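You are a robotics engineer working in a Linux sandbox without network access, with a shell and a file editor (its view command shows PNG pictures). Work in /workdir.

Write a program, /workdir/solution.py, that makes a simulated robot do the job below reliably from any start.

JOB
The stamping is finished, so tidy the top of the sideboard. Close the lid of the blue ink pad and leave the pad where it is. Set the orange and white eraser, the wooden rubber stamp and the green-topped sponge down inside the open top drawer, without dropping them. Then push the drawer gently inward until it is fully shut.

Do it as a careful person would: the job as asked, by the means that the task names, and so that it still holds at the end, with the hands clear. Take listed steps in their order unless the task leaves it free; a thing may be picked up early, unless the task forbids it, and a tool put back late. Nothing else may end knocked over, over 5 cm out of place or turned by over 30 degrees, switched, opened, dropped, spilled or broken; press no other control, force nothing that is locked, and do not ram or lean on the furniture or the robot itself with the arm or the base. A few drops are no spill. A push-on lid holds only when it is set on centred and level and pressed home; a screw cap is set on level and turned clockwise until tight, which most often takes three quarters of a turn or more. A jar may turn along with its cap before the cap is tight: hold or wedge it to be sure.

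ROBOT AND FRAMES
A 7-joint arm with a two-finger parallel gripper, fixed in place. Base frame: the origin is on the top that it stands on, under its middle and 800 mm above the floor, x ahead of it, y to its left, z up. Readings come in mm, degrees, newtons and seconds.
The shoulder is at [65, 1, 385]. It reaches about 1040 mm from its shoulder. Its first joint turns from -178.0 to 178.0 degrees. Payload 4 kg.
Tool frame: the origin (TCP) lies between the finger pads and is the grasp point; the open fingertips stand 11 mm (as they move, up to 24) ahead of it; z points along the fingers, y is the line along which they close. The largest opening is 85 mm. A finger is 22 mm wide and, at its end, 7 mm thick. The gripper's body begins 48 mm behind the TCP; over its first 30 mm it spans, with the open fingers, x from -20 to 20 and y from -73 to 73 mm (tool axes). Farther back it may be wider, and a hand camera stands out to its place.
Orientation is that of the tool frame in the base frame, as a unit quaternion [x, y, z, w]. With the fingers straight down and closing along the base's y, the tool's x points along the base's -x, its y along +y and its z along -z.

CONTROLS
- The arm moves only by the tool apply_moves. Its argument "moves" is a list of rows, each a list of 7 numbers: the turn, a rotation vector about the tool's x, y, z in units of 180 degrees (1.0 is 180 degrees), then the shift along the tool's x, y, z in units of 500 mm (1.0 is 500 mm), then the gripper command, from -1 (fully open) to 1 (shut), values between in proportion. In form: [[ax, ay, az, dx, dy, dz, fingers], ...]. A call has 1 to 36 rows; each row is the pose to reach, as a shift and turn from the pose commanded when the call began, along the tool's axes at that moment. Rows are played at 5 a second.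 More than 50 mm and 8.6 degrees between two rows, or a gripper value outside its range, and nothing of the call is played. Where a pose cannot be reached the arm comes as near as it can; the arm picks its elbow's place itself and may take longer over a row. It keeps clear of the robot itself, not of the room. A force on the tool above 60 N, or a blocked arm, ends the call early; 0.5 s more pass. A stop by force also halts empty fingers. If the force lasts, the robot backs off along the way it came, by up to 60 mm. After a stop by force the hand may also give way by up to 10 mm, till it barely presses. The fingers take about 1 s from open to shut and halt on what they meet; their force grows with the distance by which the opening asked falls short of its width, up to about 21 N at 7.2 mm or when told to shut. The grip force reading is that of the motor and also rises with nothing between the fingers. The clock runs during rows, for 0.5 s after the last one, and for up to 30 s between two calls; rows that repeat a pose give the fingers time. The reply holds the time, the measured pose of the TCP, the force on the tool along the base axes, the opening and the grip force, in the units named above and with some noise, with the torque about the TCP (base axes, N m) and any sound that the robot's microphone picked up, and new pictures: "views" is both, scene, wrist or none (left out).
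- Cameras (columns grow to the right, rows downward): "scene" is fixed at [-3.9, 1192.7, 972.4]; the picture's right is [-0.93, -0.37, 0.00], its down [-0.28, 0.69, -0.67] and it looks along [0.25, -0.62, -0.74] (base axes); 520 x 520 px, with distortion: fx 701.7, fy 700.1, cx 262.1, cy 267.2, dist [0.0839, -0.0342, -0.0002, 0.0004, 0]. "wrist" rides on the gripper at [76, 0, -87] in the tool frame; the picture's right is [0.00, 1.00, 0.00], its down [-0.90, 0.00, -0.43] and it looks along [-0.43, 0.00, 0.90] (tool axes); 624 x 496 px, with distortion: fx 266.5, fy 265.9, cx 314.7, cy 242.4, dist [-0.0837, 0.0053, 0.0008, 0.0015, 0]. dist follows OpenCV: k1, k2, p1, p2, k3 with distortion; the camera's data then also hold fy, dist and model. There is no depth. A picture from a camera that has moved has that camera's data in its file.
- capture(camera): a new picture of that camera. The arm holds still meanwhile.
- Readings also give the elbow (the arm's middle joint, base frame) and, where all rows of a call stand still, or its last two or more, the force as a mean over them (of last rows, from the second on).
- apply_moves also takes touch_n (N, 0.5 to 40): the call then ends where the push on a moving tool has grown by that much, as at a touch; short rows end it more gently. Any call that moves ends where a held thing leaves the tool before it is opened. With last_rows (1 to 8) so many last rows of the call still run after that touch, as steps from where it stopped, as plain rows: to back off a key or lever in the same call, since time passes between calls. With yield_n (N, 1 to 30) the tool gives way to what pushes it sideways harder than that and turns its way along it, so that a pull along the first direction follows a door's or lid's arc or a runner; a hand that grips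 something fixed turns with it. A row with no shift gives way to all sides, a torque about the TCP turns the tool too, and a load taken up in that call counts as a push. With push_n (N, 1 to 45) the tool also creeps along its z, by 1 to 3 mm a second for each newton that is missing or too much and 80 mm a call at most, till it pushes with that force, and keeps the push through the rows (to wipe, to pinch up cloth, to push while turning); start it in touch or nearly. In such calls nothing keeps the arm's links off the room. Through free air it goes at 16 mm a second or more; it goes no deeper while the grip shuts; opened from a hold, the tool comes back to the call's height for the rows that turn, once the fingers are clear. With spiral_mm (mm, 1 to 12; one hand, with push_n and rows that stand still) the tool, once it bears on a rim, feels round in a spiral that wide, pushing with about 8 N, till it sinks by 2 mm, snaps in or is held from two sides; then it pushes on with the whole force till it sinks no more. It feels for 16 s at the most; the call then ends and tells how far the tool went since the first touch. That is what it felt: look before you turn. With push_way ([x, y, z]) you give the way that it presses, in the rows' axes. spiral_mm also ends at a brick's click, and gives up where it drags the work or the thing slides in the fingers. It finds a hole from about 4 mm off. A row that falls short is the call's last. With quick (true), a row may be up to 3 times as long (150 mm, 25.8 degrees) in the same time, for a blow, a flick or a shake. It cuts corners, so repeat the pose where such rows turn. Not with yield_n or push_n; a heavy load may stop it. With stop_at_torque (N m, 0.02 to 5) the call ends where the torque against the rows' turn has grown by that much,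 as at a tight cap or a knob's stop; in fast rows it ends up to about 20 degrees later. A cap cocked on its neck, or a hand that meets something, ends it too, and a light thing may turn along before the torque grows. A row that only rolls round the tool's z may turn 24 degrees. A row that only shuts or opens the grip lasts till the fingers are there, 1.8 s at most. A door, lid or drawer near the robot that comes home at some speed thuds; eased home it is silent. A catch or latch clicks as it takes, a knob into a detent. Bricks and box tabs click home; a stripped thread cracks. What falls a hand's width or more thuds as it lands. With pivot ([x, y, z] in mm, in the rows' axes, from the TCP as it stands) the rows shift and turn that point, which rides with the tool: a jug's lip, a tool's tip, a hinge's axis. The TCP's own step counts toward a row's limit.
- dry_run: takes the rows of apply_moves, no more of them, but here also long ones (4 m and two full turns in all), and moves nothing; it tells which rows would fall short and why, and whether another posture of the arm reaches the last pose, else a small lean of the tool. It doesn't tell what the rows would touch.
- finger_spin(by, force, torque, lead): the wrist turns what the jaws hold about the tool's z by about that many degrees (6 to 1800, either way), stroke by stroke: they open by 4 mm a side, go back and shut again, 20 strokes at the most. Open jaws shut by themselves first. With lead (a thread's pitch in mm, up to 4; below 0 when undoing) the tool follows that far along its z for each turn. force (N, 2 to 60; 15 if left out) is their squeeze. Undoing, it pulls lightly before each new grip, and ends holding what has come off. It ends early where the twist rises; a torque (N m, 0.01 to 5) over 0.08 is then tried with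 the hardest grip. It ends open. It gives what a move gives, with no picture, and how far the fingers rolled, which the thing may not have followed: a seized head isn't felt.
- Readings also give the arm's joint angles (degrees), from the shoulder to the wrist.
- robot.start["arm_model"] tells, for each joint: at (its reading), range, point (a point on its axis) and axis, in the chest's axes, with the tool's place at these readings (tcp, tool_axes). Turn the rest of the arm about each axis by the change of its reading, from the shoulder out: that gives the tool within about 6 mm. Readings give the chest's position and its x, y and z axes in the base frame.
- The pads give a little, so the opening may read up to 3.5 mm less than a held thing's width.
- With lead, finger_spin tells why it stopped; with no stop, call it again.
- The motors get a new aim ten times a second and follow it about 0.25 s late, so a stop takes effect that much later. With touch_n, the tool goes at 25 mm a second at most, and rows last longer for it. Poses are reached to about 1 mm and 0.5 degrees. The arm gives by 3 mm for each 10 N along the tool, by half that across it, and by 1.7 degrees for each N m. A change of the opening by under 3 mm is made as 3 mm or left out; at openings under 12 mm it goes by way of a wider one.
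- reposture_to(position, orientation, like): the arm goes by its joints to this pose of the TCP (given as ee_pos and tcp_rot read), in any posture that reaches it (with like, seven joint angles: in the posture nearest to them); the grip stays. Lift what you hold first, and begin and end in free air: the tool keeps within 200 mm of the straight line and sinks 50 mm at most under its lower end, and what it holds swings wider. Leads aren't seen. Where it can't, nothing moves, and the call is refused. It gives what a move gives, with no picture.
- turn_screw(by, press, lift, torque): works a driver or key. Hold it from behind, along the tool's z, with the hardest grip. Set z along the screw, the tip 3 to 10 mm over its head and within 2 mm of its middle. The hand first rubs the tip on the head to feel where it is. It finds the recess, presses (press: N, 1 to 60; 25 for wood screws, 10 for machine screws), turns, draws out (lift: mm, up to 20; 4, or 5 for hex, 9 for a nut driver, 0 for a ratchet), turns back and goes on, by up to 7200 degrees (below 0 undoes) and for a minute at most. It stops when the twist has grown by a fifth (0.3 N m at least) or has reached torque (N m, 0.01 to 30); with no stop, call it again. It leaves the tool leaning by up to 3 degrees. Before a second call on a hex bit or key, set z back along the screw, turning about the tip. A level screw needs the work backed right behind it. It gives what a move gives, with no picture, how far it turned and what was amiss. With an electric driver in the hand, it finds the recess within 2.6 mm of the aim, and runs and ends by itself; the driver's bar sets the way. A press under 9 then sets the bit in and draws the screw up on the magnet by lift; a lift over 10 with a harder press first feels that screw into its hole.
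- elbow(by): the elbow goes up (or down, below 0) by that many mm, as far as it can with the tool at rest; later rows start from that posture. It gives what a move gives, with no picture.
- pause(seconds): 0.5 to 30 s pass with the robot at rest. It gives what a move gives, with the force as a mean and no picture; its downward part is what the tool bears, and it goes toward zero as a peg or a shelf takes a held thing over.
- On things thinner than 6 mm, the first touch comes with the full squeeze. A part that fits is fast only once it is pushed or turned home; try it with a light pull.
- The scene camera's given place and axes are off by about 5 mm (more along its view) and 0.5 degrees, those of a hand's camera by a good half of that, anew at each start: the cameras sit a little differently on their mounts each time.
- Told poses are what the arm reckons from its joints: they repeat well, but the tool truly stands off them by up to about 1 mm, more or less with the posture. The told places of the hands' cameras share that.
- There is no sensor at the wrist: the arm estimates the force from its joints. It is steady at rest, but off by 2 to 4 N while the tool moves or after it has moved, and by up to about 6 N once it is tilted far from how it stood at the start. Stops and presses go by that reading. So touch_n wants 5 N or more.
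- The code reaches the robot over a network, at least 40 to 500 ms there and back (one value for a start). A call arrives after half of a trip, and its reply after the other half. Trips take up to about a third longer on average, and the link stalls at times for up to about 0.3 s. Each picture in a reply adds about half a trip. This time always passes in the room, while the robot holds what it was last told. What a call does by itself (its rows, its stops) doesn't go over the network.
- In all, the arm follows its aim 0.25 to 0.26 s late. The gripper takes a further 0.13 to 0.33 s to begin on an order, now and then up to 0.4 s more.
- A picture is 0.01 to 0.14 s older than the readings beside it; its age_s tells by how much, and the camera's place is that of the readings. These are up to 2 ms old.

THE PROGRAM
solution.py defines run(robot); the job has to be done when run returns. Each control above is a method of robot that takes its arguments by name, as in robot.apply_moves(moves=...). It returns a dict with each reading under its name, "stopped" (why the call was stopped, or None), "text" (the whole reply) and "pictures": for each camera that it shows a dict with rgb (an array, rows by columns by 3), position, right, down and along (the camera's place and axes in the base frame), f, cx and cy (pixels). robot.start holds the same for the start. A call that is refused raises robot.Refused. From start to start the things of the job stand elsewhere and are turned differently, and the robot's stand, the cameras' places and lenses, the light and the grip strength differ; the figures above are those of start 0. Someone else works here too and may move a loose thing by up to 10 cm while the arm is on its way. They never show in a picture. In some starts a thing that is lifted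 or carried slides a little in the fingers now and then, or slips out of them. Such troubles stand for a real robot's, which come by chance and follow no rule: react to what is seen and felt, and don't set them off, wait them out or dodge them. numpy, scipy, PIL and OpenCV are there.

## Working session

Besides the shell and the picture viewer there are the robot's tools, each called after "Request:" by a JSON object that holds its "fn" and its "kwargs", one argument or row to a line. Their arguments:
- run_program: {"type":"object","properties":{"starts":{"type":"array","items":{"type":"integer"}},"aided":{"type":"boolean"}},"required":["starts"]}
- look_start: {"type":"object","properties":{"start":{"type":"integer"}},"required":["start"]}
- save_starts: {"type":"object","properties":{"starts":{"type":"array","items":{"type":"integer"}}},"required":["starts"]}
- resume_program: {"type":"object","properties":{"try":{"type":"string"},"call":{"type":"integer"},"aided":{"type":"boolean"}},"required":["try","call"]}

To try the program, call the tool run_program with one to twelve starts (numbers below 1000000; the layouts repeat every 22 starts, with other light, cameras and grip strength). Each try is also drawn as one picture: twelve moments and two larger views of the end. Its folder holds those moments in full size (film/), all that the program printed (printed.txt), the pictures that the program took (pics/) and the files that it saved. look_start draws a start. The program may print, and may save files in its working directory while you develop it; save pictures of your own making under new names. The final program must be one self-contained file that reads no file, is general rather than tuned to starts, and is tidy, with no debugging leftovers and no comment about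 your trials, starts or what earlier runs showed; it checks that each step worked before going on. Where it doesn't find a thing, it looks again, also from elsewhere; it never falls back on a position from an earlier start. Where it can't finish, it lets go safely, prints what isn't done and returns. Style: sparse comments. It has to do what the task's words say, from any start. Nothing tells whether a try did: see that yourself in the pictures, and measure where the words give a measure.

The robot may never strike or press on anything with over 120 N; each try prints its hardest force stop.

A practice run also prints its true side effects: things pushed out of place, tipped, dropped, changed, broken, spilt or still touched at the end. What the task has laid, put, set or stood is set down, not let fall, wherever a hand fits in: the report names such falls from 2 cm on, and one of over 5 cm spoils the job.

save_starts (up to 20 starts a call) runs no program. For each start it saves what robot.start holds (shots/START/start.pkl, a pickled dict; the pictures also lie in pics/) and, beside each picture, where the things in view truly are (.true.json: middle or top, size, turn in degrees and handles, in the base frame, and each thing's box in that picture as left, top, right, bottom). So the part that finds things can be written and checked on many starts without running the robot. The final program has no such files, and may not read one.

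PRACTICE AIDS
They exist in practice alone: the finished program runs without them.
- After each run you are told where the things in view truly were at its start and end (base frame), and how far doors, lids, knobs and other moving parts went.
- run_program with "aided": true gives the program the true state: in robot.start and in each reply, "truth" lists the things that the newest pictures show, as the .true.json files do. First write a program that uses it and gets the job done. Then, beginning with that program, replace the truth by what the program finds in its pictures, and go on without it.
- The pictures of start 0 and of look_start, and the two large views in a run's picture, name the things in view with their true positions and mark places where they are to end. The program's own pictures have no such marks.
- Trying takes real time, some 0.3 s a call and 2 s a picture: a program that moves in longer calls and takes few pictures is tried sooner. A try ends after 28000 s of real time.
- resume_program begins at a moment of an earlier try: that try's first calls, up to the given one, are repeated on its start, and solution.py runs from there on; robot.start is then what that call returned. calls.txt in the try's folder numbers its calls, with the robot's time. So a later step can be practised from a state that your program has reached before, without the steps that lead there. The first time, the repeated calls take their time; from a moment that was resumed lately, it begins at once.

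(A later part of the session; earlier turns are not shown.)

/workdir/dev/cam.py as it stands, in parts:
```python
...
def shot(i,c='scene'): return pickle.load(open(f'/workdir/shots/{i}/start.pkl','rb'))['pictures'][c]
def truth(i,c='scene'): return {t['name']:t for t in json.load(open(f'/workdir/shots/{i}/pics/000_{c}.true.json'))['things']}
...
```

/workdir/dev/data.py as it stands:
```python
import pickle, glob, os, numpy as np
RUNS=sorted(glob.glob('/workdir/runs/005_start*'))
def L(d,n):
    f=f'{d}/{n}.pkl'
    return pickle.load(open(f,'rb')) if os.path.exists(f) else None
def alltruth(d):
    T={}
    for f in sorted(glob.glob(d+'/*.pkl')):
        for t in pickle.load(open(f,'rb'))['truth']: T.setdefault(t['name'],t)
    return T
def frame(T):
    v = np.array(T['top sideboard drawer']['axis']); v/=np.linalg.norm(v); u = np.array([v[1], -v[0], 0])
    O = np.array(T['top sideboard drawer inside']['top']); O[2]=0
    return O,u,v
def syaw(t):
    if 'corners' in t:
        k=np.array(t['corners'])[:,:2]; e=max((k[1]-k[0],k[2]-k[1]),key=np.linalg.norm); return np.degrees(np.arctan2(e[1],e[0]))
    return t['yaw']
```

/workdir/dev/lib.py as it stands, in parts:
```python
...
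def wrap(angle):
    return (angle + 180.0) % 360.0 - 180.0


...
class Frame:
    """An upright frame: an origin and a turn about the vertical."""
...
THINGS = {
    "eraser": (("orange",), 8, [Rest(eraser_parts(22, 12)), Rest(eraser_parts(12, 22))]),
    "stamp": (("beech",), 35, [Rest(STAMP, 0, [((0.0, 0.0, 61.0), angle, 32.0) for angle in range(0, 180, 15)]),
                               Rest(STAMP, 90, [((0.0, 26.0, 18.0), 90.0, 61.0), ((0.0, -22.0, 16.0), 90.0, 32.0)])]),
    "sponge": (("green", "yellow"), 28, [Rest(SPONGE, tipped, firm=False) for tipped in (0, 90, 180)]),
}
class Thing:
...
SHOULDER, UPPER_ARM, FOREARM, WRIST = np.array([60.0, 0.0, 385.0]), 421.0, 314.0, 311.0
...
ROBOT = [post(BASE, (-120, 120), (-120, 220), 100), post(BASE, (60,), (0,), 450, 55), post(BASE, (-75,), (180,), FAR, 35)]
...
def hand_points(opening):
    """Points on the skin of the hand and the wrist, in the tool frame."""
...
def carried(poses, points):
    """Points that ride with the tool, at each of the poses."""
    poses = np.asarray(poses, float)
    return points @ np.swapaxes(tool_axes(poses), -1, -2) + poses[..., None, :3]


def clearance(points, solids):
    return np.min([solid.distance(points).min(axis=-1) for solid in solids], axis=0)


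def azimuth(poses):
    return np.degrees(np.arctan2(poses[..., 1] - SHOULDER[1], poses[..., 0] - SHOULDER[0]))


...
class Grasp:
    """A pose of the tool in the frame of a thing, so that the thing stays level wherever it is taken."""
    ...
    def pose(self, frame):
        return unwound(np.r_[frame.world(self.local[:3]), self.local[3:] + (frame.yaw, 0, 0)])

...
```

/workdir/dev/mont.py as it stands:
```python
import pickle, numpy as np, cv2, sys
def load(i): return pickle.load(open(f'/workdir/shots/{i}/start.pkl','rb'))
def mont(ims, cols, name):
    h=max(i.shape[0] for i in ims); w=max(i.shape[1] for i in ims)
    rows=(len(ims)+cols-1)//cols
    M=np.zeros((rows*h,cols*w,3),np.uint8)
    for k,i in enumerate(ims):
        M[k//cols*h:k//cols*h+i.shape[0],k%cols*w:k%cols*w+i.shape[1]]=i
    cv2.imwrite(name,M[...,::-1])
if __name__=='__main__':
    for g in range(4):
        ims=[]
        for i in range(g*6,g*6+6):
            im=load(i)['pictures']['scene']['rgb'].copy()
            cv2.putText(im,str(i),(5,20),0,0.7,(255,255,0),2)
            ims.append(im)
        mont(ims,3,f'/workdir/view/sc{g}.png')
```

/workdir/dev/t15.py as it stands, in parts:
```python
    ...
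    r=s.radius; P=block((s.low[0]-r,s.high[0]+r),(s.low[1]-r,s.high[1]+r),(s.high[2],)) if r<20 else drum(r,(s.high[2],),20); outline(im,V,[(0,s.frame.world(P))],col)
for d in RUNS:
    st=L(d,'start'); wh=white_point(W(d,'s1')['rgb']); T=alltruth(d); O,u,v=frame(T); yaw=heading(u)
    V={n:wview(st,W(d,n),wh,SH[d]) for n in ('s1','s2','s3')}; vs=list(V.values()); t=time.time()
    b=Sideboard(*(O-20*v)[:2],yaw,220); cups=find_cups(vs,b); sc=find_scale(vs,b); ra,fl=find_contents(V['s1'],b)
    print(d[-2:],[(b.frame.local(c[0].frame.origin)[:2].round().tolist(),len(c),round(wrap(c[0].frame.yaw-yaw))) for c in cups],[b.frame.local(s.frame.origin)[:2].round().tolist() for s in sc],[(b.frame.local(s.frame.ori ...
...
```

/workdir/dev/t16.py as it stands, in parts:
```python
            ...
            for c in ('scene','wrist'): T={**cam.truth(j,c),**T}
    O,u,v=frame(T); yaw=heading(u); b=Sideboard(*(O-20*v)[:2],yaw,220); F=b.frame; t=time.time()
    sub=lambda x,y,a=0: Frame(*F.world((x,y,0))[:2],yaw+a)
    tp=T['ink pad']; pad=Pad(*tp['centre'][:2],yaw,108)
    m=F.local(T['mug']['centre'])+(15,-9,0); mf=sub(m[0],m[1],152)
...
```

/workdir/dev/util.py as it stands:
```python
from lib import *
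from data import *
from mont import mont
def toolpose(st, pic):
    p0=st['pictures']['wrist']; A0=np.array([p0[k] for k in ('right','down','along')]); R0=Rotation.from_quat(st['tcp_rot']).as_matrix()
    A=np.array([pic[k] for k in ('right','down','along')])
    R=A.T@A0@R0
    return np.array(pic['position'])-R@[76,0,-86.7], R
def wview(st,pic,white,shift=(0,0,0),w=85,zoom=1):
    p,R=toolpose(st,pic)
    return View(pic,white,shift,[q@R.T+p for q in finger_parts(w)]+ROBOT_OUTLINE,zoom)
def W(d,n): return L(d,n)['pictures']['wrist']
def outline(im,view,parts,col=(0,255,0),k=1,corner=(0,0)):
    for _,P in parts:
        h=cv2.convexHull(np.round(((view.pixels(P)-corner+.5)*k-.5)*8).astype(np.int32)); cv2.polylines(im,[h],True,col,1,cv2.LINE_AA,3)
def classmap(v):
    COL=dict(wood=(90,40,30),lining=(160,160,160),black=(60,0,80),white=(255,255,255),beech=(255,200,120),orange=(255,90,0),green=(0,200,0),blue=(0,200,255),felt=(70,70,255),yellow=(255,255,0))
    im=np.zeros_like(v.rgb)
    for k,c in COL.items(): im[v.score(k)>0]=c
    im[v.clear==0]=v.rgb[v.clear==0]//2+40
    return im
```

```bash
cd /workdir/dev; python - <<'E'
s=open('t16.py').read()
s=s.replace("tp=T['ink pad']; pad=Pad(*tp['centre'][:2],yaw,108)","pad=Pad(*(T['ink pad']['centre'] if 'ink pad' in T else np.array(T['ink pad lid']['centre'])+51*v)[:2],yaw,108)")
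s=s.replace("    O,u,v=frame(T);","    for d in RUNS:\n        if int(d[-2:])%22==i: T={**alltruth(d),**T}\n    if not all(k in T for k in ('mug','eraser','rubber stamp','sponge')): print(i,'missing'); continue\n    O,u,v=frame(T);")
open('t16.py','w').write(s)
E
python t16.py
```

```text
0 lid x0 y0 p0 g28 res[78. 88.]p0 | er #2 w22 p-12 g52 s1>[ -9. 132.] y-93 v13 | st #0 w32 p0 g41 s0>[-63. 127.] y-90 v10 | sp #0 w60 p0 g24 s1>[78. 88.] y39 v14 | push (0, -14) 1.9
1 lid x0 y90 p-15 g31 res[78. 88.]p0 | er #4 w22 p-12 g64 s1>[ -9. 132.] y-93 v13 | st #4 w32 p-12 g38 s1>[-69. 134.] y-72 v15 | sp #0 w60 p0 g153 s0>[78. 88.] y39 v14 | push (0, -14) 3.1
2 lid x0 y0 p0 g31 res[78. 88.]p0 | er #0 w62 p-24 g40 s0>[-99.  32.] y90 v15 | st #3 w32 p0 g109 s0>[-30. 124.] y-60 v10 | sp #0 w60 p0 g58 s0>[78. 88.] y39 v14 | push (0, -22) 2.3
3 lid x0 y0 p0 g30 res[78. 88.]p0 | er #0 w62 p-12 g50 s1>[ -3. 132.] y-75 v14 | st #0 w32 p0 g70 s0>[-81. 124.] y-81 v10 | sp #0 w60 p0 g81 s0>[78. 86.] y42 v14 | push (0, -24) 1.7
4 lid x0 y0 p0 g30 res[78. 88.]p0 | er #4 w22 p-12 g14 s1>[ -9. 142.] y-93 v13 | st #1 w32 p0 g48 s0>[-63. 124.] y-63 v11 | sp #0 w60 p0 g72 s0>[78. 88.] y39 v14 | push (0, -32) 2.6
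5 lid x0 y0 p0 g30 res[66. 76.]p0 | er #5 w22 p-12 g57 s1>[ -3. 132.] y-90 v13 | st #2 w32 p0 g58 s0>[-57. 124.] y-120 v10 | sp #0 w60 p0 g99 s1>[66. 76.] y54 v13 | push (-50, -14) 3.1
6 lid x0 y90 p-15 g30 res[66. 76.]p0 | er #2 w22 p-12 g28 s1>[ -3. 132.] y-90 v13 | st #0 w32 p0 g35 s0>[-57. 124.] y-93 v12 | sp #0 w60 p0 g85 s0>[66. 76.] y54 v13 | push (-50, -14) 2.2
7 lid x0 y0 p0 g31 res[78. 88.]p0 | er #2 w22 p-12 g83 s0>[ -9. 132.] y-93 v13 | st #0 w32 p0 g95 s0>[-63. 124.] y-120 v9 | sp #0 w60 p0 g24 s1>[78. 88.] y39 v14 | push (0, -14) 2.2
8 lid x0 y0 p0 g18 res[78. 88.]p0 | er #0 w22 p-12 g13 s2>[ -9. 132.] y-93 v13 | st #3 w32 p0 g49 s0>[-63. 124.] y-120 v9 | sp #0 w60 p0 g54 s0>[78. 88.] y39 v14 | push (0, -14) 2.4
9 lid x0 y0 p0 g30 res[78. 88.]p0 | er #0 w22 p-12 g17 s0>[ -9. 132.] y-93 v13 | st #6 w32 p0 g63 s0>[-63. 124.] y-63 v11 | sp #0 w60 p0 g50 s1>[78. 88.] y39 v14 | push (0, -14) 3.1
10 lid x0 y0 p0 g30 res[78. 88.]p0 | er #4 w22 p-12 g33 s1>[ -9. 132.] y-93 v13 | st #2 w32 p0 g57 s0>[-63. 124.] y-120 v9 | sp #0 w60 p0 g100 s0>[78. 88.] y39 v14 | push (0, -14) 3.0
11 lid x0 y90 p-15 g30 res[78. 88.]p0 | er #2 w22 p-12 g86 s1>[ -9. 132.] y-93 v13 | st #0 w32 p0 g68 s0>[-63. 124.] y-111 v10 | sp #0 w60 p0 g92 s0>[78. 88.] y39 v14 | push (0, -14) 2.1
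12 lid x0 y0 p0 g30 res[78. 88.]p0 | er #0 w22 p-12 g84 s0>[ -9. 132.] y-93 v13 | st #0 w32 p0 g80 s0>[-63. 124.] y-111 v10 | sp #0 w60 p0 g31 s0>[78. 88.] y39 v14 | push (0, -24) 1.6
13 lid x-0 y0 p0 g29 res[78. 88.]p0 | er #3 w22 p-12 g22 s0>[ -9. 132.] y-93 v13 | st #3 w32 p0 g35 s0>[-63. 124.] y-63 v11 | sp #0 w60 p0 g34 s0>[78. 88.] y39 v14 | push (0, -36) 2.7
14 lid x0 y0 p0 g30 res[78. 88.]p0 | eraser NONE 0 | st #4 w32 p0 g54 s0>[-30. 125.] y-117 v11 | sp #0 w60 p0 g41 s0>[78. 88.] y39 v14 | push (0, -14) 1.9
15 lid x-0 y90 p-15 g31 res[78. 88.]p0 | er #0 w22 p-12 g50 s1>[ -9. 132.] y-93 v13 | st #0 w32 p0 g66 s0>[-63. 124.] y-63 v11 | sp #0 w60 p0 g104 s1>[78. 88.] y39 v14 | push (0, -28) 1.6
16 lid x0 y0 p0 g30 res[78. 88.]p0 | er #0 w62 p-24 g49 s1>[-99.  32.] y90 v15 | st #0 w32 p0 g43 s0>[-33. 122.] y-66 v12 | sp #0 w60 p0 g20 s1>[78. 88.] y39 v14 | push (0, -16) 1.6
17 lid x0 y0 p0 g19 res[78. 88.]p0 | er #4 w22 p-12 g20 s1>[ -9. 132.] y-93 v13 | st #5 w32 p0 g91 s0>[-63. 124.] y-120 v9 | sp #0 w60 p0 g124 s1>[78. 88.] y39 v14 | push (0, -24) 3.2
18 lid x0 y90 p0 g25 res[78. 88.]p0 | er #0 w22 p-36 g30 s1>[-138.   46.] y42 v8 | st #0 w32 p0 g37 s1>[-33. 122.] y-96 v12 | sp #0 w60 p0 g83 s0>[78. 88.] y39 v14 | push (0, -24) 1.6
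19 lid x-14 y0 p-15 g19 res[78. 88.]p0 | er #0 w22 p-12 g17 s1>[ -9. 132.] y-93 v13 | st #0 w32 p0 g33 s0>[-63. 124.] y-120 v9 | sp #0 w60 p0 g17 s1>[78. 88.] y39 v14 | push (0, -24) 1.6
20 lid x0 y90 p-15 g30 res[78. 88.]p0 | er #8 w22 p-12 g19 s0>[ -9. 132.] y-93 v13 | st #0 w32 p0 g61 s0>[-63. 124.] y-111 v10 | sp #0 w60 p0 g100 s0>[78. 88.] y39 v14 | push (0, -22) 2.8
21 lid x0 y0 p0 g31 res[78. 88.]p0 | er #0 w22 p24 g30 s2>[-69. 132.] y48 v11 | st #1 w32 p0 g37 s0>[-21. 130.] y-66 v4 | sp #0 w60 p0 g37 s1>[78. 88.] y36 v14 | push (0, -24) 3.4
```

```bash
cd /workdir/dev; cat > t17.py <<'E'
from util import *
import cam
for i in (14,18,8):
    T=cam.truth(i); e=T['eraser']; print(e['centre'],syaw(e))
    th=Thing('eraser',THINGS['eraser'][2][0],Frame(*e['centre'][:2],syaw(e)))
    for point,yaw,width in th.rest.grips[::3]:
      for flip in (0,180):
        o=''
        for pitch in (-48,-36,-24,0,24,36,48):
            g=Grasp(th.rest,point,yaw+flip,width,pitch); p=g.pose(th.frame); P=carried(p,hand_points(g.opening))
            o+=f" p{pitch}: {[round(clearance(P,[s])) for s in ROBOT]} {np.linalg.norm(carried(p,np.array([[0,0,-WRIST]]))-SHOULDER):.0f}"
        print(width,round(wrap(p[3]-azimuth(p))),o)
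ims=[cam.shot(i)['rgb'] for i in (14,36,18)]; mont(ims,3,'/workdir/view/a.png')
E
python t17.py
```

```text
[13.0, 245.0, 6.0] 37.0
22.0 -67  p-48: [-5, 160, 66] 446 p-36: [-11, 154, 65] 392 p-24: [-17, 148, 65] 339 p0: [-31, 127, 12] 254 p24: [-43, 109, -32] 237 p36: [-49, 105, -34] 261 p48: [-57, 103, -28] 302
22.0 119  p-48: [-57, 103, -28] 302 p-36: [-49, 105, -34] 261 p-24: [-43, 109, -32] 237 p0: [-31, 127, -15] 254 p24: [-17, 148, 30] 339 p36: [-11, 154, 58] 392 p48: [-5, 160, 66] 446
62.0 27  p-48: [-10, 171, 8] 502 p-36: [-11, 169, 3] 442 p-24: [-17, 168, 1] 380 p0: [-34, 134, 6] 255 p24: [-49, 20, 2] 163 p36: [-54, -3, 4] 159 p48: [-60, -4, 9] 190
62.0 -155  p-48: [-60, -4, 9] 190 p-36: [-54, -3, 4] 159 p-24: [-49, 20, 2] 163 p0: [-34, 105, 6] 255 p24: [-17, 145, 1] 380 p36: [-11, 169, 3] 442 p48: [-10, 171, 8] 502
[188.0, -26.0, 6.0] 56.0
22.0 73  p-48: [35, 42, 233] 352 p-36: [30, 36, 232] 291 p-24: [23, 29, 232] 232 p0: [2, 7, 232] 139 p24: [-17, -1, 235] 164 p36: [-24, -1, 238] 215 p48: [-34, -1, 242] 274
22.0 -118  p-48: [-34, -1, 242] 274 p-36: [-24, -1, 238] 215 p-24: [-17, -1, 235] 164 p0: [2, 7, 232] 139 p24: [23, 29, 232] 232 p36: [30, 36, 232] 291 p48: [35, 42, 233] 352
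62.0 159  p-48: [-71, -47, -9] 202 p-36: [-50, -48, 33] 139 p-24: [-40, -49, 92] 93 p0: [3, -12, 203] 141 p24: [29, 25, 250] 269 p36: [33, 50, 277] 333 p48: [35, 59, 292] 396
62.0 -24  p-48: [35, 59, 292] 396 p-36: [33, 57, 290] 333 p-24: [29, 56, 287] 269 p0: [11, 17, 237] 141 p24: [-15, -49, 92] 93 p36: [-26, -48, 33] 139 p48: [-37, -47, -9] 202
[151.0, 189.0, 6.0] -168.0
22.0 131  p-48: [-74, 50, -26] 252 p-36: [-61, 55, -22] 207 p-24: [-35, 52, -12] 181 p0: [4, 79, 95] 215 p24: [14, 116, 143] 319 p36: [14, 124, 171] 377 p48: [15, 125, 178] 435
22.0 -55  p-48: [15, 125, 178] 435 p-36: [14, 124, 177] 377 p-24: [14, 116, 176] 319 p0: [4, 93, 130] 215 p24: [-23, 52, -12] 181 p36: [-37, 55, -22] 207 p48: [-59, 50, -26] 252
62.0 -144  p-48: [-35, 21, 127] 214 p-36: [-36, 15, 124] 171 p-24: [-35, 14, 120] 154 p0: [-36, 72, 116] 216 p24: [-35, 108, 115] 333 p36: [-34, 121, 115] 394 p48: [-26, 123, 115] 453
62.0 39  p-48: [-26, 123, 115] 453 p-36: [-34, 121, 115] 394 p-24: [-35, 120, 115] 333 p0: [-36, 93, 116] 216 p24: [-35, 14, 120] 154 p36: [-36, 15, 124] 171 p48: [-35, 21, 127] 214
```

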